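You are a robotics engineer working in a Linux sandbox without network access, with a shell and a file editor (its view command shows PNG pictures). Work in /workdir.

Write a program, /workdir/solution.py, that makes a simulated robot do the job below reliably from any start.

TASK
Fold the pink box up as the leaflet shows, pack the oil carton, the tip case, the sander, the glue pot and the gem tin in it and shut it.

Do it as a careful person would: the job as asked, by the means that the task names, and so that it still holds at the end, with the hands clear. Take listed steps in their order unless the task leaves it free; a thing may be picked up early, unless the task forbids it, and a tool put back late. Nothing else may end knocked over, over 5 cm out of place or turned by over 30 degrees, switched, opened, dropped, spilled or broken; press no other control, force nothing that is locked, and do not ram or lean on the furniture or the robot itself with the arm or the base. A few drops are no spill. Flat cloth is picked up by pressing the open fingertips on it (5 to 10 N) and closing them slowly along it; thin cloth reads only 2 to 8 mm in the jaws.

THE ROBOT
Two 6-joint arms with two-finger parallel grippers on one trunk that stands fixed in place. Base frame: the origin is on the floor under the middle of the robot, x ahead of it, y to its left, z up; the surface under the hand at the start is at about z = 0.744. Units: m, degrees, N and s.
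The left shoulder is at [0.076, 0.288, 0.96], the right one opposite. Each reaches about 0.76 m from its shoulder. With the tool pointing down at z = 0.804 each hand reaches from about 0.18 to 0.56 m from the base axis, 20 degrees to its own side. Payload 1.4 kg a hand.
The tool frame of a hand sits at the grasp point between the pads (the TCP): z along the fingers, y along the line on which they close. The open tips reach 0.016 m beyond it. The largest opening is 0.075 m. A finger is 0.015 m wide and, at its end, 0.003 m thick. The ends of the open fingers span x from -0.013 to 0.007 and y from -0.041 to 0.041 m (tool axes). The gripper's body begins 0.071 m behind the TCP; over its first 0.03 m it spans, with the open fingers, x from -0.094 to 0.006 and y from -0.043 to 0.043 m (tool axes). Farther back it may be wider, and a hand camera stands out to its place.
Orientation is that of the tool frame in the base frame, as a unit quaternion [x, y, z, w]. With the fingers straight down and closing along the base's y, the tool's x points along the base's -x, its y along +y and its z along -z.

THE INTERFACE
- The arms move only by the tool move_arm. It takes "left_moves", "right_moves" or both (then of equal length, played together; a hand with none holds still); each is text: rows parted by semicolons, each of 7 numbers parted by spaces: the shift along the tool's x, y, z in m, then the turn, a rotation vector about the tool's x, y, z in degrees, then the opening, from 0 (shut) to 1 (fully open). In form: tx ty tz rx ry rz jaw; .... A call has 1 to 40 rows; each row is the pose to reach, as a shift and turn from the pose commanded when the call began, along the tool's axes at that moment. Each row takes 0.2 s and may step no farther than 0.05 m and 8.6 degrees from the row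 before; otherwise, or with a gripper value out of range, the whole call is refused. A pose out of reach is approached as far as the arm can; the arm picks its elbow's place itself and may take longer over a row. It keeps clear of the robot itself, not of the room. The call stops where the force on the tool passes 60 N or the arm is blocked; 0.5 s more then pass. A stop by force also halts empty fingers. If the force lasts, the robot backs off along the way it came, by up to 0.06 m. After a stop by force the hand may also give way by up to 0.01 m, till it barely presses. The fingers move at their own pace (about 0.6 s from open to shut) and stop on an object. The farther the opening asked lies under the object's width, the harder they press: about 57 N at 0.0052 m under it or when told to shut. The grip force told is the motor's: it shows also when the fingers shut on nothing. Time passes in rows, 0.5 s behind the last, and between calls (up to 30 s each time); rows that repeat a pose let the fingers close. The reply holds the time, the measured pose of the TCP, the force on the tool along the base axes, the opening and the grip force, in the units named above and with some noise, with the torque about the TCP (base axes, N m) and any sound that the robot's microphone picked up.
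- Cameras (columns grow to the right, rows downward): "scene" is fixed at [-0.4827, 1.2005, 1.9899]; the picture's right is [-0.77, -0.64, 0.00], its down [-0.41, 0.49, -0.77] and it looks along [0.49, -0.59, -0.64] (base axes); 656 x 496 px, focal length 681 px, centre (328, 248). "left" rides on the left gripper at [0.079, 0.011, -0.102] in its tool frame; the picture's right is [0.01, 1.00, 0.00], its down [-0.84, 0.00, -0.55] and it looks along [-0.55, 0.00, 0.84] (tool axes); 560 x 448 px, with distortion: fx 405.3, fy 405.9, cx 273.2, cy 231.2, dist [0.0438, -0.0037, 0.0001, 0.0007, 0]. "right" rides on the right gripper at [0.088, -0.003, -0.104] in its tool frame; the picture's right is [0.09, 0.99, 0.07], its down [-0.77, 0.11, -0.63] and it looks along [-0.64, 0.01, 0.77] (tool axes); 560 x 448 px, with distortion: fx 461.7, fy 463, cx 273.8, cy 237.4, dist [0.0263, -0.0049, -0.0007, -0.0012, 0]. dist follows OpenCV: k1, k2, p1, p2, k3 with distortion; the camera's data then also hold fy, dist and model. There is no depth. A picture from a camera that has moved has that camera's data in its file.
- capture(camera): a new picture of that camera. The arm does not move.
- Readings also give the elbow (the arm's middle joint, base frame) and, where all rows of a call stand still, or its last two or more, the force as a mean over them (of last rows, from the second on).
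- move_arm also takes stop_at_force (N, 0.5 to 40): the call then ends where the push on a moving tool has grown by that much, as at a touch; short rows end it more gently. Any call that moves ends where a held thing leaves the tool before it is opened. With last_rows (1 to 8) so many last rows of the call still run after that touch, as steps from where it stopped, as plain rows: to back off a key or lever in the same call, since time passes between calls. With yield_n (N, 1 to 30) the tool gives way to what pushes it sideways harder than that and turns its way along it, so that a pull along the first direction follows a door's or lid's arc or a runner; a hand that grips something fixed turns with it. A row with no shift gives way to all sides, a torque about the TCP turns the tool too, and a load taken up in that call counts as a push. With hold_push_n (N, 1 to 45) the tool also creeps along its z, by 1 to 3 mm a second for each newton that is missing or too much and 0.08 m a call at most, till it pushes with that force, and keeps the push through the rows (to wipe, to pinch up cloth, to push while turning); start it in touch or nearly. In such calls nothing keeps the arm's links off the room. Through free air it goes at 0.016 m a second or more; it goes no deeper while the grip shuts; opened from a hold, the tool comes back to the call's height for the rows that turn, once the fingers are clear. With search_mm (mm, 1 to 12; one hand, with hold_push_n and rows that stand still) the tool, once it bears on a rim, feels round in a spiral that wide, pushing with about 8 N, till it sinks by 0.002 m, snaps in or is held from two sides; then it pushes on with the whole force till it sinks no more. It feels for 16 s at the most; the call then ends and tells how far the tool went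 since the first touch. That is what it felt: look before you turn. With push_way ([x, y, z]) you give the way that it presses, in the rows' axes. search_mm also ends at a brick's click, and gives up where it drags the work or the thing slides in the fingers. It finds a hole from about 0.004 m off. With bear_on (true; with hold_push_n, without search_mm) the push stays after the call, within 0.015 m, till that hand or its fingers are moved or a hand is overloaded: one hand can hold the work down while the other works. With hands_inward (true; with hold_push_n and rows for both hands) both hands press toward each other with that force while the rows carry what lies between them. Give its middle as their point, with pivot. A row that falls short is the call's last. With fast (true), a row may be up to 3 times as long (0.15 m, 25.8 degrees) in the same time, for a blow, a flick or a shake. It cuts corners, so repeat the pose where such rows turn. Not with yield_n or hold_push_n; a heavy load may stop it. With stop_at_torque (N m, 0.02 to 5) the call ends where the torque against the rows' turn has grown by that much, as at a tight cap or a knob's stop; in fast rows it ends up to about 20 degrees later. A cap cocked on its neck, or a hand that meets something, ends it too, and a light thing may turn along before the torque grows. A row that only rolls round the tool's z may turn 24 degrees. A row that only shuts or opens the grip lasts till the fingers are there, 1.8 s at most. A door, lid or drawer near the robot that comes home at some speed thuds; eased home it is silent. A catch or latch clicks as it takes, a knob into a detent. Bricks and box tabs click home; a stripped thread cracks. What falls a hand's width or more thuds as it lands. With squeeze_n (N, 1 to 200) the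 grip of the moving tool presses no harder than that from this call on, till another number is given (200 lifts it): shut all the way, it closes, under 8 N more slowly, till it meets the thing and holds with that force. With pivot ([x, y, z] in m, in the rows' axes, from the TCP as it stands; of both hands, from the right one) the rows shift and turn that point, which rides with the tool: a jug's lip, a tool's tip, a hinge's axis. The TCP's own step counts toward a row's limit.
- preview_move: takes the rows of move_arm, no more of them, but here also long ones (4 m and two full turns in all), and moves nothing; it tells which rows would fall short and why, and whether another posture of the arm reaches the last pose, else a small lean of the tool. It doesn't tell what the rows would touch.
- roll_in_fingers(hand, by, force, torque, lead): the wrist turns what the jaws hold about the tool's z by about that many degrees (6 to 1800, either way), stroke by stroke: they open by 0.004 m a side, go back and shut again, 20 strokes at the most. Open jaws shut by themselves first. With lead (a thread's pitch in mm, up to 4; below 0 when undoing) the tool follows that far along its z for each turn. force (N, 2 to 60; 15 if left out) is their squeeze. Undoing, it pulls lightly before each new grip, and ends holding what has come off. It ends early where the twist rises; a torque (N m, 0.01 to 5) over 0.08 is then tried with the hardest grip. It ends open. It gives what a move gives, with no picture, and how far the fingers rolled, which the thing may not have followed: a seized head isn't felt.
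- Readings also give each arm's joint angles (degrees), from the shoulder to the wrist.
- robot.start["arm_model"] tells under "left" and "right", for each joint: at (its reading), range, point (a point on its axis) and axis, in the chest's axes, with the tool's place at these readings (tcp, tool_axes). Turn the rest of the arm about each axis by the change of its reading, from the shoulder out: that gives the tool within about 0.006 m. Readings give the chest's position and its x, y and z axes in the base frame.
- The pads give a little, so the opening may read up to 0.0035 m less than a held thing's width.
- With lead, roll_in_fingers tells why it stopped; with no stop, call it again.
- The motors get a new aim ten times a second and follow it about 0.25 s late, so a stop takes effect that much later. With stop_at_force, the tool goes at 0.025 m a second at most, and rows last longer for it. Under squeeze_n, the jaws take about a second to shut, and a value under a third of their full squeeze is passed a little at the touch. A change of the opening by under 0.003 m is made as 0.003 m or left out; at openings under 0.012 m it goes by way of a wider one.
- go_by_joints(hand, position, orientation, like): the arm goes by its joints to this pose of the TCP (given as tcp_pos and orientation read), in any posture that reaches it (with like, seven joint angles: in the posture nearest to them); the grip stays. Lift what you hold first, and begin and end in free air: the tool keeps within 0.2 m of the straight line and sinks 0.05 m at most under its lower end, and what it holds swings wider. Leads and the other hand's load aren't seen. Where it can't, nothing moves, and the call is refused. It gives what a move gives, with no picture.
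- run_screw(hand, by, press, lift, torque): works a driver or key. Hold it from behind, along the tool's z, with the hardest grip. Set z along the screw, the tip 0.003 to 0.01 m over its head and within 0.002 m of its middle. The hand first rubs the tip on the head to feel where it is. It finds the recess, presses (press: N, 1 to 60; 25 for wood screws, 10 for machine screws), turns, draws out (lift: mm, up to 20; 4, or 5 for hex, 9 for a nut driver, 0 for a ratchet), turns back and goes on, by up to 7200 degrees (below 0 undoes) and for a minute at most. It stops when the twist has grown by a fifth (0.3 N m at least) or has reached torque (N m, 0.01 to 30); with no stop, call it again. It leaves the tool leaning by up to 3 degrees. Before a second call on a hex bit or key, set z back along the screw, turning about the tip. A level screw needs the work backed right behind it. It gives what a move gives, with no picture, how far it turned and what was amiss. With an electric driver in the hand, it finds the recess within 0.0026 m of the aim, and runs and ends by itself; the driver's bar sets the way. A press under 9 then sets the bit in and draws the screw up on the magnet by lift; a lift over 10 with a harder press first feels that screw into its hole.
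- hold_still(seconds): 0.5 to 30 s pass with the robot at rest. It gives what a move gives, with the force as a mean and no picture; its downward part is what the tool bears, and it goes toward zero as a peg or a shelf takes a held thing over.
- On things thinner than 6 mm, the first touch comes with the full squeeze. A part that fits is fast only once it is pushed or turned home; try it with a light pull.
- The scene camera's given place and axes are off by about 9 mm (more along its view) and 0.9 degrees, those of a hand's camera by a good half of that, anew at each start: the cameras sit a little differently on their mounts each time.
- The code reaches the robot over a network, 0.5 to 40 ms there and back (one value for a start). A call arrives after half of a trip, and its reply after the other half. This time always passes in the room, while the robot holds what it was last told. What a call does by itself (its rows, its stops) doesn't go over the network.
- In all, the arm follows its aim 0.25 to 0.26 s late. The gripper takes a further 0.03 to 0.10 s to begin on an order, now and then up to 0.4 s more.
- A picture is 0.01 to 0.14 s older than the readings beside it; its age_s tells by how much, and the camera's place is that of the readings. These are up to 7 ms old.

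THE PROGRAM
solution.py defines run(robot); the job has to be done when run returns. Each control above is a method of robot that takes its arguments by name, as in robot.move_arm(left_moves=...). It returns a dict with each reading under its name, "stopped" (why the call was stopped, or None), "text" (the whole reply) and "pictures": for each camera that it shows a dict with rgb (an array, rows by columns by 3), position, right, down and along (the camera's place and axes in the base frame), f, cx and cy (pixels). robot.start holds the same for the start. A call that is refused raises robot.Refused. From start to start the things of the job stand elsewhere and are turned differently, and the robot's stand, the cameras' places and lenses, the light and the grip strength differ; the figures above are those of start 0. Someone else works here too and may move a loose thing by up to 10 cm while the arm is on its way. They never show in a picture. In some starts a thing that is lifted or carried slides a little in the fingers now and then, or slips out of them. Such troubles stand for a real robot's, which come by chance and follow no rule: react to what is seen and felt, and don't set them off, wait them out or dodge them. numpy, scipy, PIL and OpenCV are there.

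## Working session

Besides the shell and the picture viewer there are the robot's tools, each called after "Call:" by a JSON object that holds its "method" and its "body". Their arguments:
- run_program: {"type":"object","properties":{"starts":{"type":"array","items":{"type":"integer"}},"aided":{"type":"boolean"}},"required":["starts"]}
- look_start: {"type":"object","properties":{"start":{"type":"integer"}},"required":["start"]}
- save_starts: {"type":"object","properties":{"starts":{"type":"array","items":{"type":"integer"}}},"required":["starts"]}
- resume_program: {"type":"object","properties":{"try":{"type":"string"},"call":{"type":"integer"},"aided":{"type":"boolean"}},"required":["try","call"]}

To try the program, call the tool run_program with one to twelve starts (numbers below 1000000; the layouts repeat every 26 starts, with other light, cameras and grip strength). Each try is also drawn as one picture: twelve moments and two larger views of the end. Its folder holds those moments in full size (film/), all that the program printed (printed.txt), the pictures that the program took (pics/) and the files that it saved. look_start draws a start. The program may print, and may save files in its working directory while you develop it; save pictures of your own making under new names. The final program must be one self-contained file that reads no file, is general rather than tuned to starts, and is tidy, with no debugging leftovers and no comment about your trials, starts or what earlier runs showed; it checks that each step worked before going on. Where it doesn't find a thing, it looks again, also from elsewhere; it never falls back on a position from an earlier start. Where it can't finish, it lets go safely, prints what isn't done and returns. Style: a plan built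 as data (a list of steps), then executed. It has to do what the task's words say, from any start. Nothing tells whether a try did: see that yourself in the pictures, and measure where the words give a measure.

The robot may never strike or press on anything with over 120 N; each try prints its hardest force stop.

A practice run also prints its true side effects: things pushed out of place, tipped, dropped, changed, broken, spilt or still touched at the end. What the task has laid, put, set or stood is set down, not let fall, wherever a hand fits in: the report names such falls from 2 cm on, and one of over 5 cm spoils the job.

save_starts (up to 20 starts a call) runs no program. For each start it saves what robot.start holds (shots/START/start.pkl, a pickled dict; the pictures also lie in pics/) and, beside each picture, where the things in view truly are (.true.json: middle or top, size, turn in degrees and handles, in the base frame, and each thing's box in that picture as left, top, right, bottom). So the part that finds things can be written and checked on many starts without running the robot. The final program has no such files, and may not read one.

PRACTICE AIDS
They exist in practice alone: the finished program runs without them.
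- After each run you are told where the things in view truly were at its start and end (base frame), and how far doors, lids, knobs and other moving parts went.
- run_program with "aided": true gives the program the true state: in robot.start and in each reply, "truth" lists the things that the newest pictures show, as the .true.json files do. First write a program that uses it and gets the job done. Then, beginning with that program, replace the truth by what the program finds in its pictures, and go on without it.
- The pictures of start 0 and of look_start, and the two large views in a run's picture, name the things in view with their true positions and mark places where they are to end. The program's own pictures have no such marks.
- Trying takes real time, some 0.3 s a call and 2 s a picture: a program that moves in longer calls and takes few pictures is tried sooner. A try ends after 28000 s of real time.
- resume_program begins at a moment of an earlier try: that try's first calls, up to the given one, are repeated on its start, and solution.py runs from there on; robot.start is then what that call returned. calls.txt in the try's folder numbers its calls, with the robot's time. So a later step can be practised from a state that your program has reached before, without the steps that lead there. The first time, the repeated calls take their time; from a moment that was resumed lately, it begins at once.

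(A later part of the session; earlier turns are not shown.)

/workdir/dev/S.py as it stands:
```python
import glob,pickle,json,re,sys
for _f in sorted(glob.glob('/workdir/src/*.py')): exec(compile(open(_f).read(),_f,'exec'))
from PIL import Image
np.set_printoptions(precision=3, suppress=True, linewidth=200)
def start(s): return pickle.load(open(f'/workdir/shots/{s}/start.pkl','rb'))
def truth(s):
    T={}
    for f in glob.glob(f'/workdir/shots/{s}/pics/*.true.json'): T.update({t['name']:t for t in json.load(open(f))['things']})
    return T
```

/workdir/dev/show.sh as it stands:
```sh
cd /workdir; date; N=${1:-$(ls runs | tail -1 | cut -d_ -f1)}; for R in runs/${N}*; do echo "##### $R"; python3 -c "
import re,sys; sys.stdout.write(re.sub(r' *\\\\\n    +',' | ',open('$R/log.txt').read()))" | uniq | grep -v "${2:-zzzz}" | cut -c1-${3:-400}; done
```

```bash
cd /workdir; bash dev/show.sh 084 zzzz 230 | grep -v "^  look.*) d [-0-9,.]* *$" | head -230
```

```text
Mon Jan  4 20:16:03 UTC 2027
##### runs/084_start0
== blank #0 t0 cpu0
  survey v16 0.72 (384,137,-6) d -7,-3,-0,-0.6 
  survey v22 0.80 (384,136,-6) d -7,-4,-3,-0.7 
== left side #41 t30 cpu6
 > catch_side #41
  .stand left 0.0,- rej0 1s
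  glance v28 0.78 (383,137,-6) d -8,-3,-3,-0.6 
  glance v31 0.65 (380,137,-6) d -11,-3,-3,0.3 LS=8/8
  glance v34 0.64 (380,138,-6) d -11,-2,-3,0.0 LS=26/26
 > sweep_side #63
  .stand left 0.0,- rej0 0s
  glance v40 0.71 (383,136,-6) d -8,-4,-2,0.2 LS=24/26
  look v43 0.78 (383,136,-6) d -8,-4,-2,0.1 LS=84/86 LFE=-10/-12 LBE=-12/-12
== right side #78 t90 cpu8
 > catch_side #78
  shift to 380,200 -20
  .stand right -,-,-,1.3,-,-,-,-,-,2.1,-,0.3,0.0,-,0.0,-,0.8 rej24 15s
  glance v49 0.71 (379,202,-20) d -8,-3,-3,-0.4 
  glance v52 0.62 (378,199,-20) d -8,-3,-3,-0.3 LS=79/84 RS=-3/0
  glance v55 0.69 (386,215,-21) d -9,-4,-3,-0.8 LS=84/84 RS=27/23 LFE=-7/-12
  look v58 0.78 (386,214,-21) d -9,-5,-3,-0.6 RS=23/23
 > sweep_side #137
  .stand right -,0.0 rej0 1s
  glance v61 0.77 (385,214,-21) d -10,-5,-3,-0.5 RS=19/23
  look v64 0.84 (385,215,-20) d -10,-4,-2,-0.4 RS=86/86 LFE=-10/-12 RFE=-9/-10 RBE=-10/-10
== right front ear #152 t189 cpu27
 > roll_tab #152
  .stand right -,0.3 rej1 1s
  glance v67 0.69 (386,216,-21) d -9,-3,-2,-0.7 RFE=-13/-10 LBE=-9/-12
    gap 2.1 \
  look v70 0.86 (386,214,-20) d -9,-4,-1,-0.5 RFE=35/35 LBE=-11/-12
 > fold_ear #170
  shift to 380,80 0
  look v73 0.85 (382,80,-0) d -8,-3,-1,-0.0 RS=81/84
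  .stand right -,-,-,0.1,0.1,2.6,-,0.0,0.0,-,0.2 rej0 6s
  glance v76 0.76 (381,79,0) d -9,-4,-1,0.3 RS=85/84 RBE=-13/-10
  look v79 0.82 (384,78,2) d -9,-4,-1,-0.2 RS=94/95 RFE=94/94
 > fold_ear #198
  .stand right -,0.1 rej2 2s
  glance v82 0.71 (384,78,2) d -9,-4,-1,-0.1 LS=81/84 RBE=-10/-10
  look v85 0.83 (386,78,2) d -8,-3,-1,-0.5 RFE=74/94
 > fold_ear #215
  .stand right -,0.0 rej2 2s
  glance v88 0.70 (385,77,3) d -9,-4,-1,-0.5 
  look v91 0.82 (388,75,4) d -10,-5,-1,-0.7 RFE=64/94
 > fold_ear #232
  .stand right -,0.0 rej1 1s
  glance v94 0.67 (389,75,4) d -9,-5,-1,-0.9 
  look v97 0.80 (393,74,6) d -8,-5,-1,-0.0 RFE=94/94
== right back ear #248 t332 cpu44
 > roll_tab #248
  .stand right -,0.1 rej2 2s
  glance v100 0.81 (392,75,6) d -9,-4,-1,-0.0 LS=84/84
    gap 2.1 \
  look v103 0.80 (394,75,7) d -8,-4,-1,-0.5 RS=87/86 RFE=94/55 RBE=34/33
 > fold_ear #266
  .stand right -,0.1 rej1 1s
  glance v106 0.80 (394,76,6) d -8,-3,-1,-0.8 
  look v109 0.76 (394,74,7) d -8,-5,-1,-0.4 RBE=94/94
== left front ear #282 t384 cpu48
 > roll_tab #282
  .stand left 0.1,- rej0 0s
  glance v112 0.74 (393,73,6) d -9,-6,-1,-0.6 RFE=86/55
    gap 2.1 \
  look v115 0.76 (394,75,7) d -8,-4,-1,-0.4 LS=81/83 RS=84/86 LFE=36/35
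 > fold_ear #298
  .stand left 0.4,- rej0 0s
  glance v118 0.81 (393,74,7) d -9,-5,-1,-0.5 
  look v121 0.79 (395,75,6) d -8,-5,-1,0.1 LS=86/86 LFE=50/51
 > fold_ear #313
  .stand left 0.3,- rej0 1s
  glance v124 0.78 (394,74,6) d -9,-6,-1,0.2 
  look v127 0.77 (396,75,6) d -9,-5,-1,-0.4 LS=94/94 LFE=92/94
 > fold_ear #328
  .stand left 0.3,- rej0 1s
  glance v130 0.72 (397,75,6) d -8,-5,-1,-0.4 
  look v133 0.75 (400,76,4) d -8,-5,-1,0.1 LFE=106/94
 > fold_ear #343
  .stand left 0.4,- rej1 2s
  glance v136 0.74 (399,76,4) d -9,-5,-1,-0.1 
  look v139 0.76 (403,77,2) d -8,-5,-1,-0.6 RS=87/86 LFE=-2/94
GAVE UP left front ear
== end #365 t506 cpu57
##### runs/084_start13
== blank #0 t0 cpu0
  survey v16 0.67 (436,226,78) d 1,-4,-0,-0.2 
  survey v22 0.80 (437,225,78) d 2,-5,0,-0.2 
== left side #41 t31 cpu5
 > catch_side #41
  .stand left 0.4,- rej0 1s
  glance v28 0.75 (437,224,78) d 1,-7,1,0.0 
  glance v31 0.73 (450,221,76) d -1,-7,1,-0.2 LS=15/12
  glance v34 0.76 (448,223,75) d 1,-7,1,-0.9 LS=33/32
 > sweep_side #63
  .stand left 0.6,- rej0 0s
  glance v40 0.81 (448,224,75) d -0,-8,1,-1.1 
  look v43 0.82 (449,225,75) d 1,-7,1,-0.2 LS=86/86 LFE=-12/-13 LBE=-12/-13
== right side #78 t94 cpu7
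 > catch_side #78
  shift to 360,180 0
  .stand - -,-,-,0.3,0.0,-,0.0,-,- rej4 5s
right side: the hands find no room
 > catch_side #104
  shift to 420,180 -10
  .stand - -,-,-,-,-,1.2,-,-,-,-,-,-,-,-,-,3.9,-,-,0.0,-,0.0,-,- rej39 28s
right side: the hands find no room
 > catch_side #166
  .stand right -,1.3,-,-,-,1.1,-,- rej6 8s
  glance v58 0.96 (420,180,-10) d 0,-6,-1,-1.0 
  glance v61 0.95 (425,189,-11) d 1,-9,-1,-0.8 RS=11/11
  glance v64 0.95 (424,189,-12) d 2,-7,-1,-0.6 RS=30/31
  look v67 0.88 (424,190,-12) d 2,-6,-0,-0.6 RS=27/31
 > sweep_side #196
  .stand right -,0.2 rej0 1s
  glance v70 0.97 (424,190,-12) d 2,-6,-1,-0.7 RS=31/31
  look v73 0.92 (424,190,-11) d 2,-7,-1,-0.4 RS=87/87 RFE=-14/-14 RBE=-15/-14
== right front ear #211 t248 cpu51
 > roll_tab #211
  shift to 360,120 30
  .stand right 2.9,-,-,1.4,-,0.0,0.0,-,-,0.0,0.0,-,0.1 rej8 9s
  glance v79 0.80 (359,123,30) d -0,-6,-1,-0.7 LS=83/85
    gap 2.2 \
  look v82 0.89 (360,122,31) d 1,-7,-1,-0.3 RFE=36/36
 > fold_ear #249
  .stand right -,0.0 rej7 4s
  glance v85 0.77 (360,122,31) d 1,-7,-1,-0.5 
  look v88 0.87 (360,122,31) d 1,-7,-0,-0.1 RFE=92/92
== right back ear #271 t328 cpu66
 > roll_tab #271
  shift to 380,140 0
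  .stand right -,2.7,0.1,0.1,0.0,0.3,-,0.0,0.0,0.5,0.2 rej4 7s
  glance v94 0.90 (380,141,-0) d 1,-6,-1,-0.0 
    gap 2.0 \
  look v97 0.90 (379,141,-0) d 1,-6,-1,-0.0 RBE=36/36
 > fold_ear #307
  .stand right -,0.2 rej2 2s
  glance v100 0.95 (380,141,0) d 1,-6,-1,0.0 
  look v103 0.90 (383,141,-0) d 2,-7,-1,-0.2 RBE=92/92
== left front ear #324 t403 cpu76
 > roll_tab #324
  .stand left 0.9,- rej0 1s
  glance v106 0.89 (382,141,-0) d 1,-7,-0,-0.0 
    gap 2.0 \
  look v109 0.93 (382,142,0) d 2,-7,-0,-0.7 LFE=35/35
 > fold_ear #340
  shift to 440,120 -10
  look v112 0.94 (441,122,-10) d 1,-7,-1,-0.8 LS=81/82
  .stand left 3.2,-,3.8,-,-,-,0.1,-,0.0,0.6,-,0.0,0.0,0.2,- rej0 4s
  glance v115 0.89 (440,122,-10) d 0,-7,-0,-0.7 RS=90/87
  look v118 0.91 (442,121,-10) d 1,-8,-0,0.0 LS=86/87 RS=87/87 LFE=70/91
 > fold_ear #370
  .stand left 0.2,- rej0 0s
  glance v121 0.89 (442,122,-10) d 1,-7,-1,0.2 
  look v124 0.91 (442,121,-10) d 1,-8,-1,-0.0 LFE=90/95
== left back ear #385 t491 cpu83
 > roll_tab #385
  .stand left 0.1,- rej0 1s
  glance v127 0.96 (442,122,-10) d 1,-7,-1,-0.1 
    gap 2.0 \
  look v130 0.92 (442,123,-10) d 1,-7,-1,-0.7 LBE=36/35
 > fold_ear #401
  .stand left 0.1,- rej0 1s
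  glance v133 0.95 (442,124,-10) d 1,-6,-1,-0.7 
  look v136 0.91 (442,122,-10) d 1,-7,-1,-0.9 LBE=94/94
== front wall #416 t542 cpu87
 > front #416
  .stand right 1.5,0.7 rej1 1s
  glance v139 0.86 (443,122,-10) d 2,-8,-0,-1.0 LS=90/90 LFE=94/95
  look v142 0.91 (455,126,-9) d 1,-8,-0,-0.3 LS=87/87 FW=34/33
 > front #434
  .stand right -,0.5 rej2 2s
  glance v145 0.86 (456,127,-9) d 2,-7,-0,-0.1 LS=89/90
  !! 456 heard: click, click
  !! 457 heard: click, click
  look v148 0.92 (457,134,-9) d -1,-7,-0,-1.0 RS=90/90 LFE=90/90 RFE=90/90 RBE=89/91 FW=90/89 WT=90/85 IW=90/94
== back wall #466 t657 cpu92
 > raise_back #466
  shift to 360,140 0
  .stand right -,2.7,5.6,2.1,5.3,-,-,2.7,-,-,-,-,-,-,-,-,3.2,4.6,-,2.5,-,-,5.0,- rej1 15s
  glance v154 0.84 (357,145,1) d 0,-5,-0,-1.1 
  look v157 0.85 (356,146,2) d -1,-7,-0,-0.3 BW=42/? LID=19/18
 > crease_lid #507
  .stand right -,0.5 rej0 0s
  glance v160 0.78 (353,148,2) d 0,-5,-1,-1.4 IW=90/97 BW=44/42 LID=16/18
    gap 2.0 \
  !! 515 the left forearm leant on something, up to 5 N
  look v163 0.82 (355,146,3) d 1,-7,-0,-0.4 BW=51/48 LID=39/44 FL=0/-9
== left wing #523 t753 cpu109
 > roll_tab #523
  .stand left 0.4,- rej0 1s
  glance v166 0.69 (361,154,3) d 5,-1,-1,-0.0 RBE=92/92
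    gap 2.0 \
  look v169 0.85 (360,153,3) d -0,-8,-1,-0.4 LBE=91/? LW=62/59
 > fold_wing #539
  shift to 360,120 20
  .stand left -,-,1.4,-,-,-,-,-,-,-,4.2,-,-,-,-,-,4.6,-,-,-,0.3,0.9,-,0.1 rej1 6s
  glance v175 0.81 (363,120,21) d 2,-6,-1,-0.4 LBE=95/93 BW=54/49 LW=60/59
  look v178 0.84 (362,120,21) d -0,-8,-1,-0.4 LBE=92/93
 > fold_wing #570
  .stand left 2.3,-,3.2,-,-,-,-,-,-,-,-,-,-,-,-,-,3.6,-,-,-,-,-,-,- rej0 2s
  glance v181 0.77 (369,125,21) d 4,-6,-1,-0.4 LBE=98/93
  look v184 0.83 (366,126,21) d -1,-7,-1,-0.5 LBE=92/93
 > fold_wing #587
  shift to 360,120 20
  .stand left 3.2,-,2.5,-,-,-,-,-,-,-,-,-,-,-,-,-,3.9,-,-,-,-,-,-,- rej0 7s
  glance v190 0.76 (359,118,20) d -1,-7,-1,-0.0 
  look v193 0.84 (360,118,20) d -1,-7,-1,0.0 BW=51/?
 > fold_wing #619
  .stand left 2.2,-,2.5,-,-,-,-,-,-,-,-,-,-,-,-,-,3.6,-,-,-,-,-,-,- rej0 2s
  glance v196 0.78 (367,124,20) d 3,-5,-1,-0.1 LBE=97/93 BW=55/49
  look v199 0.84 (363,122,20) d -1,-7,-1,0.1 LBE=92/93
GAVE UP left wing
== end #642 t946 cpu131
##### runs/084_start17
== blank #0 t0 cpu0
  survey v16 0.58 (413,51,-41) d -9,2,0,0.8 
  survey v22 0.77 (412,53,-41) d -10,4,-1,0.8 
== left side #41 t29 cpu5
 > catch_side #41
  .stand left 0.4,- rej0 1s
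  glance v28 0.83 (411,51,-41) d -11,2,1,0.9 
  glance v31 0.80 (398,44,-36) d -12,5,1,0.6 
  glance v34 0.73 (441,68,-36) d -13,2,1,0.5 
left side: the box has moved
 > catch_side #68
  shift to 360,80 -10
  .stand left 1.2,-,0.0,-,0.1,0.1,0.0,0.0,- rej0 3s
  glance v43 0.79 (380,85,-22) d -9,1,1,0.2 
```

```bash
cd /workdir && bash dev/show.sh 084_start17 zzzz 170 | tail -n +14 | head -70;  bash dev/show.sh 084_start22 zzzz 170 | head -50; cat src/b_arm.py | head -60
```

```text
  look v37 0.76 (437,63,-36) d -12,1,1,0.5 
 > catch_side #68
  shift to 360,80 -10
  look v40 0.75 (378,84,-22) d -11,1,1,-0.3 
  .stand left 1.2,-,0.0,-,0.1,0.1,0.0,0.0,- rej0 3s
  glance v43 0.79 (380,85,-22) d -9,1,1,0.2 
  glance v46 0.76 (375,79,-21) d -11,3,1,0.4 LS=5/4
  glance v49 0.70 (375,79,-21) d -11,3,1,0.4 LS=16/16
  glance v52 0.75 (375,80,-20) d -11,1,1,0.2 LS=25/27
  look v55 0.70 (375,81,-20) d -11,1,1,-0.3 
 > sweep_side #108
  .stand left 0.0,- rej0 0s
  glance v58 0.76 (376,81,-20) d -10,1,1,0.1 
  look v61 0.67 (375,82,-20) d -11,2,1,-0.4 LS=86/86 LFE=-13/-13 LBE=-13/-13
== right side #123 t147 cpu12
 > catch_side #123
  .stand right -,0.7 rej1 2s
  glance v64 0.60 (375,84,-20) d -12,4,1,-0.2 
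  glance v67 0.66 (381,80,-22) d -10,1,1,0.4 RS=-5/0
  glance v70 0.64 (383,78,-23) d -10,1,1,0.0 
  glance v73 0.69 (389,81,-26) d -9,0,1,0.3 
  glance v76 0.72 (388,81,-26) d -10,1,1,-0.6 
  glance v79 0.71 (394,86,-26) d -9,0,1,-0.3 
  look v82 0.81 (389,94,-26) d -11,1,1,0.6 RS=-0/0
 > catch_side #161
  shift to 380,60 0
  look v85 0.73 (381,61,0) d -11,0,1,0.4 
  .stand - -,-,-,-,-,-,-,-,-,1.8,-,-,-,-,-,-,-,-,-,-,-,-,-,- rej54 31s
right side: the hands find no room
  look v88 0.73 (381,62,1) d -11,1,1,0.5 
 > catch_side #238
  .stand right -,0.5 rej0 1s
  glance v91 0.74 (381,63,1) d -11,2,1,0.5 LS=83/84
  glance v94 0.58 (385,69,3) d -11,-6,0,0.7 RS=12/2
  glance v97 0.68 (392,49,2) d -10,0,0,0.2 LS=79/84 RS=1/2
  glance v100 0.76 (392,43,1) d -11,3,1,0.9 LS=83/84
  glance v103 0.75 (394,42,1) d -10,2,1,0.7 
  glance v106 0.75 (396,42,1) d -10,2,1,0.8 
  look v109 0.73 (393,58,0) d -12,2,1,0.4 
 > catch_side #275
  .stand right -,0.1 rej1 1s
  glance v112 0.77 (398,57,0) d -11,3,1,0.4 LBE=-11/-13
  glance v115 0.77 (403,51,0) d -10,3,1,0.4 LBE=-14/-13
  glance v118 0.67 (408,72,-2) d -11,-1,1,0.3 RS=10/6
  glance v121 0.72 (408,75,-2) d -11,2,1,0.2 RS=21/23 LFE=-11/-13
  look v124 0.75 (408,72,-1) d -12,1,1,0.7 
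 > sweep_side #303
  .stand right -,0.0 rej0 0s
  glance v127 0.71 (410,73,-1) d -10,2,1,0.7 
  look v130 0.71 (410,87,-2) d -11,0,1,0.4 RS=44/44
 > sweep_side #318
  .stand right -,0.0 rej0 0s
  glance v133 0.66 (409,88,-2) d -12,1,1,0.4 
  look v136 0.78 (410,89,-2) d -11,-0,1,0.5 RS=86/86 RFE=-10/-12 RBE=-13/-12
== right front ear #333 t410 cpu55
 > roll_tab #333
  .stand right -,0.0 rej0 1s
  glance v139 0.63 (409,89,-1) d -12,1,1,0.5 
    gap 2.1 \
  look v142 0.76 (409,89,-1) d -12,1,1,-0.2 RFE=36/36
 > fold_ear #349
  .stand right -,0.0 rej1 2s
  glance v145 0.54 (409,89,-1) d -13,1,1,-0.0 
  look v148 0.69 (415,90,0) d -11,1,1,0.1 RS=93/94 RFE=39/94
 > fold_ear #365
  .stand right -,0.0 rej1 2s
  glance v151 0.51 (413,89,0) d -13,0,1,0.3 
  look v154 0.67 (419,88,3) d -10,2,1,-0.2 RFE=36/94
 > fold_ear #381
  .stand right -,0.0 rej3 2s
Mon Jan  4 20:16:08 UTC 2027
##### runs/084_start22
== blank #0 t0 cpu0
  survey v16 0.83 (487,215,0) d 9,-2,3,0.0 
  survey v22 0.83 (487,215,-0) d 9,-2,1,-0.0 
  look v25 0.85 (484,214,-0) d 6,-3,3,-0.1 
== left side #41 t29 cpu6
 > catch_side #41
  .stand left 0.0,- rej0 1s
  glance v28 0.76 (485,215,-0) d 7,-2,2,-0.1 
  glance v31 0.68 (485,214,-0) d 7,-3,2,-0.3 LS=5/5
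  glance v34 0.73 (485,214,-0) d 7,-3,2,-0.1 LS=27/28
  look v37 0.81 (486,215,-0) d 7,-3,2,-0.3 
 > sweep_side #63
  .stand left 0.1,- rej0 0s
  glance v40 0.80 (487,218,-0) d 7,-1,1,-0.4 LS=30/28
  look v43 0.85 (487,217,-0) d 7,-3,1,-0.4 LS=86/86 LFE=-12/-12 LBE=-13/-12
== right side #78 t89 cpu8
 > catch_side #78
  shift to 440,240 0
  look v46 0.81 (440,241,-0) d 6,-2,1,-0.1 
  .stand - -,-,-,-,-,0.4,0.0,-,0.0,-,- rej6 5s
right side: the hands find no room
  look v49 0.84 (440,240,-0) d 6,-3,1,-0.1 
 > catch_side #106
  shift to 360,260 30
  look v52 0.85 (361,263,30) d 6,-2,2,0.1 
  .stand right -,-,-,-,-,-,1.9,0.3,0.0,-,0.0,1.3,0.3 rej6 11s
  glance v55 0.87 (361,263,30) d 6,-2,1,-0.1 
  glance v58 0.87 (360,265,29) d 7,-2,0,-1.0 
  glance v61 0.86 (359,266,28) d 7,-2,0,-0.5 
  glance v64 0.85 (359,266,28) d 7,-2,-0,-0.6 
  glance v67 0.85 (359,267,28) d 7,-1,-0,-0.6 
  glance v70 0.85 (359,267,28) d 7,-1,-0,-0.8 
  look v73 0.84 (358,267,29) d 6,-1,-0,-0.5 LFE=-14/-12
 > catch_side #162
  .stand right 0.8,0.3 rej0 2s
  glance v76 0.88 (359,267,28) d 7,-1,-0,-0.7 
  glance v79 0.86 (358,268,28) d 7,-1,-0,-0.2 
  glance v82 0.84 (357,268,28) d 7,-1,-1,-0.5 RS=3/2
  glance v85 0.84 (357,268,27) d 7,-2,-1,-0.7 RS=9/8
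  glance v88 0.76 (357,268,27) d 7,-2,-1,-0.7 RS=30/46
  look v91 0.87 (356,268,28) d 6,-2,-0,-0.5 RS=45/46
 > sweep_side #195
  .stand right -,0.2 rej1 1s
  glance v94 0.86 (357,268,27) d 7,-2,-1,-0.6 
  look v97 0.77 (356,269,27) d 7,-1,-0,-0.6 RS=91/93 RFE=-6/-37 RBE=-22/-37
== right front ear #211 t282 cpu32
 > roll_tab #211
  shift to 380,180 10
class Arm:
    """Kinematics and joint springs of one arm."""

    JOINTS = [0, 1, 3, 4, 5, 6]
    SQUARE = np.array([0.0, 0.0, 90.0, 0.0, 90.0, 0.0])  # upper arm upright, the rest level
    STIFFNESS = np.array([80.0, 80.0, 80.0, 10.0, 10.0, 10.0])  # N m / rad

    # Balls (mm) that fill a finger (tool x, z, radius), the gripper (tool x, y, z, radius)
    # and the arm (link, ahead of and above the wrist in the square posture, radius).
    FINGER = np.array([(2, 13, 3), (-7, 13, 3), (2, 0, 4), (-16, 0, 4), (0, -14, 6), (-26, -14, 6),
                       (-2, -29, 8), (-20, -29, 8), (-38, -29, 8), (-5, -44, 11), (-30, -44, 11),
                       (-58, -46, 11), (-82, -56, 11)]) / 1000
    GRIPPER = np.array([(x, y, -66, 18) for x in (-8, -42, -76) for y in (-28, 28)]
                       + [(-44, 0, z, 31) for z in (-95, -130, -165)]
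                       + [(20, 0, -110, 10), (50, 0, -110, 10), (90, 0, -113, 22)]) / 1000
    LINKS = [(3, 74, 55, 38), (3, 30, 40, 28), (2, 0, 0, 40), (2, -60, 0, 32), (2, -110, 0, 32),
             (2, -160, 0, 32), (2, -210, -10, 40), (2, -245, -60, 60)]
    RADII = np.r_[FINGER[:, 2], FINGER[:, 2], GRIPPER[:, 3], np.array(LINKS)[:, 3] / 1000]
    FINGERS = 2 * len(FINGER)
    GROUPS = np.split(np.arange(len(RADII)), [13, 26, 32, 35, 38, 41])  # balls that make one convex part

    def __init__(self, start, hand):
        model = start["arm_model"][hand]
        chest, origin = np.array(start["chest axes"]), np.array(start["chest position"])
        self.shift = np.zeros(3)  # where the arm truly stands, from where the model has it
        self.zero = np.array(model["at"])[self.JOINTS]
        self.limits = np.array(model["range"])[self.JOINTS]
        self.points = np.array(model["point"])[self.JOINTS] @ chest + origin
        axes = np.array(model["axis"])[self.JOINTS] @ chest
        self.axes = axes / np.linalg.norm(axes, axis=1)[:, None]
        self.tcp = np.array(model["tcp"]) @ chest + origin
        self.tool = unrotvec(rotvec((np.array(model["tool_axes"]) @ chest).T))
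        links, shifts = self.links(self.SQUARE)
        self.tcp, self.tool = self.forward(self.SQUARE)
        self.points = np.einsum("kij,kj->ki", links, self.points) + shifts
        self.axes = np.round(np.einsum("kij,kj->ki", links, self.axes))
        self.zero = self.SQUARE

    def links(self, q):
        """Turn and shift of each link from where it is in the square posture."""
        turn, shift, turns, shifts = np.eye(3), self.shift, [], []
        for k, (point, axis) in enumerate(zip(self.points, self.axes)):
            after = turn @ rot(axis, q[..., k] - self.zero[k])
            turn, shift = after, shift + (turn - after) @ point
            turns.append(turn)
            shifts.append(shift)
        return np.stack(turns, -3), np.stack(shifts, -2)

    def forward(self, q):
        turns, shifts = self.links(q)
        return turns[..., 5, :, :] @ self.tcp + shifts[..., 5, :], turns[..., 5, :, :] @ self.tool

    def inverse(self, tcp, axes):
        """Joint angles for a pose, and the room (degrees) left to the joints' ends."""
        base, shoulder, elbow, wrist, knuckle, flange = self.points
        centre = np.array([knuckle[0], flange[1], flange[2]])
        hand = axes @ self.tool.T
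        w = tcp + hand @ (centre - self.tcp) - base - self.shift
        yaw = np.degrees(np.arctan2(w[..., 1], w[..., 0]))
        hand = rot(Z, -yaw) @ hand
```

```bash
cd /workdir && cat src/f_view.py; cat dev/V.py; cat dev/dry.py
```

```text
def lineage(name):
    return [name, *lineage(PANELS[name].parent)] if name else []


class View:
    """A picture freed of distortion, with its camera's pose and the arm's readings at that moment."""

    def __init__(self, camera, picture, q):
        self.camera, self.q = camera, q
        self.focal = np.array([picture["f"], picture.get("fy", picture["f"])])
        self.centre = np.array([picture["cx"], picture["cy"]])
        matrix = np.vstack([np.c_[np.diag(self.focal), self.centre], Z])
        self.rgb = cv2.undistort(np.asarray(picture["rgb"], np.uint8), matrix, np.array(picture.get("dist", [0.0] * 5)))
        self.logs = np.log(cv2.GaussianBlur(self.rgb.astype(np.float32), (0, 0), 0.8) + 12)
        red, green, blue = self.logs.transpose(2, 0, 1)
        self.pink = np.minimum((red + blue) / 2 - green, 0.7 * (red - green) + 0.02)
        self.free = np.zeros(self.pink.shape, np.uint8)  # 1 where no part of the robot is in the way
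        self.free[9:-9, 9:-9] = 1
        self.place = self.axes = self.card = None

    def depths(self, points):
        return (points - self.place) @ self.axes[:, 2]

    def pixels(self, points):
        local = (points - self.place) @ self.axes
        return local[..., :2] / np.maximum(local[..., 2:], 0.01) * self.focal + self.centre

    def on_level(self, pixels, height):
        """Where the rays of these pixels come to a height."""
        rays = ((pixels - self.centre) / self.focal) @ self.axes[:, :2].T + self.axes[:, 2]
        return self.place + rays * (height - self.place[2]) / np.minimum(rays[..., 2:], -0.01)

    @staticmethod
    def sample(image, pixels, order=0):
        return map_coordinates(image, [pixels[..., 1], pixels[..., 0]], order=order)

    def hide(self, balls):
        """Leave out what an arm covers."""
        depths, middles, radii = self.depths(balls), self.pixels(balls), 1.15 * Arm.RADII + 0.003
        ring = rot(Z, np.arange(0, 360, 30))[:, :2, 0]
        for group in Arm.GROUPS:
            rims = [middles[k] + ring * self.focal * radii[k] / depths[k] for k in group if depths[k] > 1.5 * radii[k]]
            if rims:
                cv2.fillConvexPoly(self.free, cv2.convexHull(np.vstack(rims).astype(np.int32)), 0)

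    def face(self, box, name):
        """Offset from a panel's middle plane to the face that this camera sees."""
        turn, shift = box.frame(name)
        return np.sign((self.place - shift) @ turn[:, 2]) * CARD / 2 * Z

    def render(self, box, shrink=1):
        """Picture of the box: each face bears its panel's number, cut edges and the room 0."""
        def remoteness(name):
            covered = name == "floor" or "front ear" in name and box.angles["inner wall"] > 45
            return covered + np.linalg.norm(box.place(name, PANELS[name].outline.mean(0)) - self.place)

        image = np.zeros(np.array(self.pink.shape) // shrink, np.uint8)
        for name in sorted(PANELS, key=remoteness, reverse=True):
            (turn, shift), face, (ends, out) = box.frame(name), self.face(box, name), CUTS[name]
            ends = ends[(((self.place - shift) @ turn - ends[:, 0]) * out).sum(1) > 0]
            rims = np.concatenate([ends + face, ends[:, ::-1] - face], 1)
            for shapes, number in ((rims, 0), ([PANELS[name].outline + face], list(PANELS).index(name) + 1)):
                corners = (self.pixels(box.place(name, shapes)) + 0.5) / shrink - 0.5
                cv2.fillPoly(image, list((corners * 16).astype(np.int32)), number, shift=4)
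        return image

    def from_above(self, image, xs, ys, height):
        """What a picture shows of a level plane: one row for each x, one column for each y."""
        pixels = self.pixels(np.stack(np.meshgrid(xs, ys, height, indexing="ij"), -1)[:, :, 0]).astype(np.float32)
        return cv2.remap(image, pixels, None, cv2.INTER_LINEAR)

    @cached_property
    def votes(self):
        return cv2.resize(self.card * self.free, None, fx=0.5, fy=0.5, interpolation=cv2.INTER_AREA)

    def agreement(self, box):
        """How many more of the pixels on the box's faces are pink than are not."""
        return self.votes[self.render(box, 2) > 0].sum()

    def edges(self, box):
        """The box's edge points that should show: panel names, flat coordinates, and normals in the picture."""
        image, found = self.render(box), []
        for number, (name, panel) in enumerate(PANELS.items(), 1):
            flat, out = panel.border[0] + self.face(box, name), panel.border[1]
            at, beyond, along = self.pixels(box.place(name, [flat, flat + out / 1000, flat + np.cross(out, Z) / 1000]))
            normals = unit(along - at) @ [[0, 1], [-1, 0]]
            normals *= np.sign(((beyond - at) * normals).sum(1, keepdims=True))
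            shows = (self.sample(image, at - 2 * normals) == number) & (self.sample(self.free, at) > 0)
            shows &= (self.sample(image, at + 1.5 * normals) == 0) | (self.sample(image, at + 2.5 * normals) == 0)
            found += [(name, flat[shows], normals[shows])] if shows.any() else []
        return found

    def nearest_edge(self, at, normals, reach):
        """How far along each normal (pixels) the pink ends; not a number where it doesn't."""
        steps = np.arange(-reach - 1.5, reach + 1.6, 0.5)
        line = at[:, None] + normals[:, None] * steps[:, None]
        card, free = self.sample(self.card, line, 1), self.sample(self.free, line)
        drop = (card[:, :-6] - card[:, 6:] + card[:, 2:-4] - card[:, 4:-2]) * free[:, :-6] * free[:, 6:]
        best = np.argmax(drop * np.exp(-0.7 * (steps[3:-3] / reach) ** 2), 1)
        return np.where(drop[np.arange(len(best)), best] > 0.6, steps[3:-3][best], np.nan)
exec(open('/workdir/dev/S.py').read()); import time,os
_h=open('/workdir/dev/h.py').read(); exec(_h[_h.index('def S('):_h.index('class Spy')])
class Replay:
    def __init__(s,run):
        run=glob.glob('/workdir/runs/'+run)[0]; P=pickle.load(open(run+'/log.pkl','rb')); s.L,s.start,s.states=P['log'],P['start'],P['states']; s.job=Job(s); s.eyes=s.job.eyes
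        s.files={c:sorted((f for f in glob.glob(run+'/pics/*_%s.png'%c) if '/000_' not in f),key=lambda f:int(os.path.basename(f).split('_')[0])) for c in Eyes.CAMERAS}
        for c in Eyes.CAMERAS:
            E=[e for e in s.L if e['h']==c]
            for e,f in zip(E[::-1],s.files[c][::-1]) if len(s.files[c])>=len(E) else zip(E,s.files[c]): e['file']=f
    def capture(s,camera): return {'pictures':{camera:{**s.e['pic'],'rgb':np.array(Image.open(s.e['file']).convert('RGB'))}}}
    def view(s,i,state=None): s.e=s.L[i]; setstate(s.job,state or s.e['state']); s.job.rig.reply=s.e['read']; return s.eyes.take(s.e['h'])
    def after(s,i): return s.L[i]['state'] if i<len(s.L) else s.states[max(s.states)]
    def true(s,i):
        T={}
        for e in s.L[:i]: T.update({tname(t['name']):t for t in e['truth'] or []})
        return T
def overlay(v,box):
    im=v.rgb.copy(); im[v.free==0]=im[v.free==0]//2+np.array([0,40,0],np.uint8)
    for n,flat,nr in v.edges(box):
        at=v.pixels(box.place(n,flat)); m=v.nearest_edge(at,nr,3)
        for a,e in zip(at,m): cv2.circle(im,tuple(np.round(a).astype(int)),1,(0,0,255) if abs(e)<1.6 else (255,255,0),-1)
    return im
def mont(ims,cols,sc=1,out='/workdir/tmp/a.png',size=(560,448)):
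    ims=[cv2.resize(i,(int(size[0]*sc),int(size[1]*sc)),interpolation=cv2.INTER_AREA) for i in ims]; ims+=[0*ims[0]]*(-len(ims)%cols)
    if os.path.exists(out): os.remove(out)
    Image.fromarray(np.vstack([np.hstack(ims[i:i+cols]) for i in range(0,len(ims),cols)])).save(out)
if sys.argv[0].endswith('V.py'):   # V.py RUN cols scale idx... (raw pictures; 'oN' = overlay of the three views before N)
    R=Replay(sys.argv[1]); ims=[]
    for a in sys.argv[4:]:
        if a[0]=='o':
            n=int(a[1:]); V=[R.view(i,R.after(n)) for i in range(n-3,n)]; ims+=[overlay(v,R.job.box) for v in V[:2]]
        else:
            for i in eval('range(%s)'%a.replace(':',',')) if ':' in a else [int(a)]:
                v=R.view(i); im=v.rgb.copy()
                if v.camera=='scene': x,y=v.pixels(R.job.box.origin+0.05*Z).astype(int); im=cv2.resize(im[y-80:y+80,x-100:x+100],(560,448),interpolation=cv2.INTER_CUBIC)
                cv2.putText(im,'%d #%d'%(i,R.L[i]['n']),(5,25),0,.8,(255,0,0),2); ims.append(im)
    mont(ims,int(sys.argv[2]),float(sys.argv[3]))
"""kinematic dry run: python3 dev/dry.py START.. ; perfect robot and eyes"""
import os,sys; os.environ['OMP_NUM_THREADS']=os.environ['OPENBLAS_NUM_THREADS']='1'
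exec(open('/workdir/dev/S.py').read()); import time
class Fake:
    class Refused(Exception): pass
    def __init__(s,n): s.start=start(n); s.r={k:v for k,v in s.start.items()}; s.r.update(stopped=None,text='click')
    def move_arm(s,**kw):
        s.r=dict(s.r)
        for h in HANDS:
            rows=kw[h+'_moves'].split(';'); v=np.array(rows[-1].split(),float); R=Rotation.from_quat(s.r[h+'_orientation'])
            s.r[h+'_tcp_pos']=s.r[h+'_tcp_pos']+R.apply(v[:3]); s.r[h+'_orientation']=(R*Rotation.from_rotvec(np.radians(v[3:6]))).as_quat(); s.r[h+'_gripper_width']=max(v[6]*.075,.0034)
        s.r['t']+=.2*len(rows)+.5; return s.r
    def hold_still(s,seconds): s.r['t']+=seconds; return s.r
    def preview_move(s,**kw): return {'text':''}
    def capture(s,camera): return s.start
def S(a,k=1,d=0): return ','.join(('%.'+str(d)+'f')%(x*k) for x in np.ravel(a))
def world(n):
    j=Job(Fake(n)); T=truth(n); b=T['pink box']; j.adopt(Box(np.array(b['centre']),wrap(b['yaw']+90)),1); z=j.planner.table; j.front=j.box.rim[:,0].min()
    V=[j.eyes.take(c) for c in ('scene','right')]; t=T.get('kit goods board')
    if t: sz=np.array(t['size'])/2*[1,1,0]; board=Block(rot(Z,t['yaw']),np.r_[t.get('centre',t.get('top'))[:2],z],-sz,sz+(BOARD+GOOD)*Z)
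    else: board=find_board(V,z)
    if n==3: board=Block(rot(Z,52),np.array([.41,-.135,z]),-np.array([.15,.06,0]),np.array([.15,.06,.024]))
    j.planner.obstacles={'board':board,**find_leaflet(V[:1],z)}; j.achieved.add('blank'); j.T=T; return j
def look(j,*names):
    for k in names:
        if 'side' in k and j.box.angles[k]<20: j.box=j.box.folded({k:40})
Job.look=look; Job.glance=look
OUT=[]; _e=Job.engage; _s=Job.shift; _r=Planner.ranking; _st=Job.stand
def ranking(p,*a):
    p.n=getattr(p,'n',0)+1; p.c=9
    for r in _r(p,*a): p.c=r[0]; yield r
def engage(j,c): OUT.append('%s%.1f'%(list(c[2] or '-')[0][0],c[0])); return _e(j,c)
def shift(j,g): OUT.append('[%s,%.0f'%(S(g.origin[:2],100),g.turn)); _s(j,g); OUT[-1]+=']'
Planner.ranking,Job.engage,Job.shift=ranking,engage,shift
def why(j,boxes,strokes):
    c,ways=next(j.planner.ranking(boxes,strokes)); B={}; P=j.planner; print('cost %.2f'%c)
    for s in strokes:
        h=s.hand; arm=j.rig.arm[h]; out=[]; B[h]=[]
        for a,box in zip(ways[h],boxes):
            q,room=arm.inverse(*a.pose); bl=arm.balls(q,a.jaw); B[h].append(bl); cl=P.clearance(bl,box,s.touches); J=np.minimum(q-arm.limits[:,0],arm.limits[:,1]-q)
            out.append((room,J.argmin()+1 if abs(J.min()-room)<1e-6 else 0,cl.min()*1000,cl.argmin(),1000*min((k.distance(bl)-Arm.RADII).min() for k in P.BODY)))
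        o=np.array(out); i,k,m=o[:,0].argmin(),o[:,2].argmin(),o[:,4].argmin()
        print('   ',h,'z',S(ways[h][1].axes[:,2],1,1),'x',S(ways[h][1].axes[:,0],1,1),'room %.0f J%d @%d'%(o[i,0],o[i,1],i),'clear %.0f ball%d @%d'%(o[k,2],o[k,3],k),'body %.0f @%d'%(o[m,4],m))
    if len(B)>1: g=P.gap(*map(np.array,B.values())); print('    gap %.0f @%d'%(g.min()*1000,g.argmin()))
    return ways
def dry(n):
    j=world(n); t=time.time(); OUT.clear()
    for step in [s for s in PLAN[1:] if s.subject not in GOODS]:
        OUT.append('|'+''.join(w[0] for w in step.subject.upper().split()))
        try: step.attempt(j,step.subject)
        except Failed as e: OUT.append('FAIL'); j.box=j.box.folded({'back wall':49,'lid':44} if step.subject=='back wall' else dict.fromkeys(FRONT if step.subject=='front wall' else [step.subject],88))
        j.achieved.add(step.subject)
    print(n,*OUT,'n%d cpu%.0f t%.0f'%(j.planner.n,time.time()-t,j.rig.reply['t']),flush=True)
if __name__=='__main__' and sys.argv[0].endswith('dry.py'):
    import multiprocessing as mp; mp.Pool(2).map(dry,list(map(int,sys.argv[1:])),1)
```

```bash
cd /workdir && python3 dev/V.py 084_start0 2 1 o139 o103
```

```text
(no output)
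```

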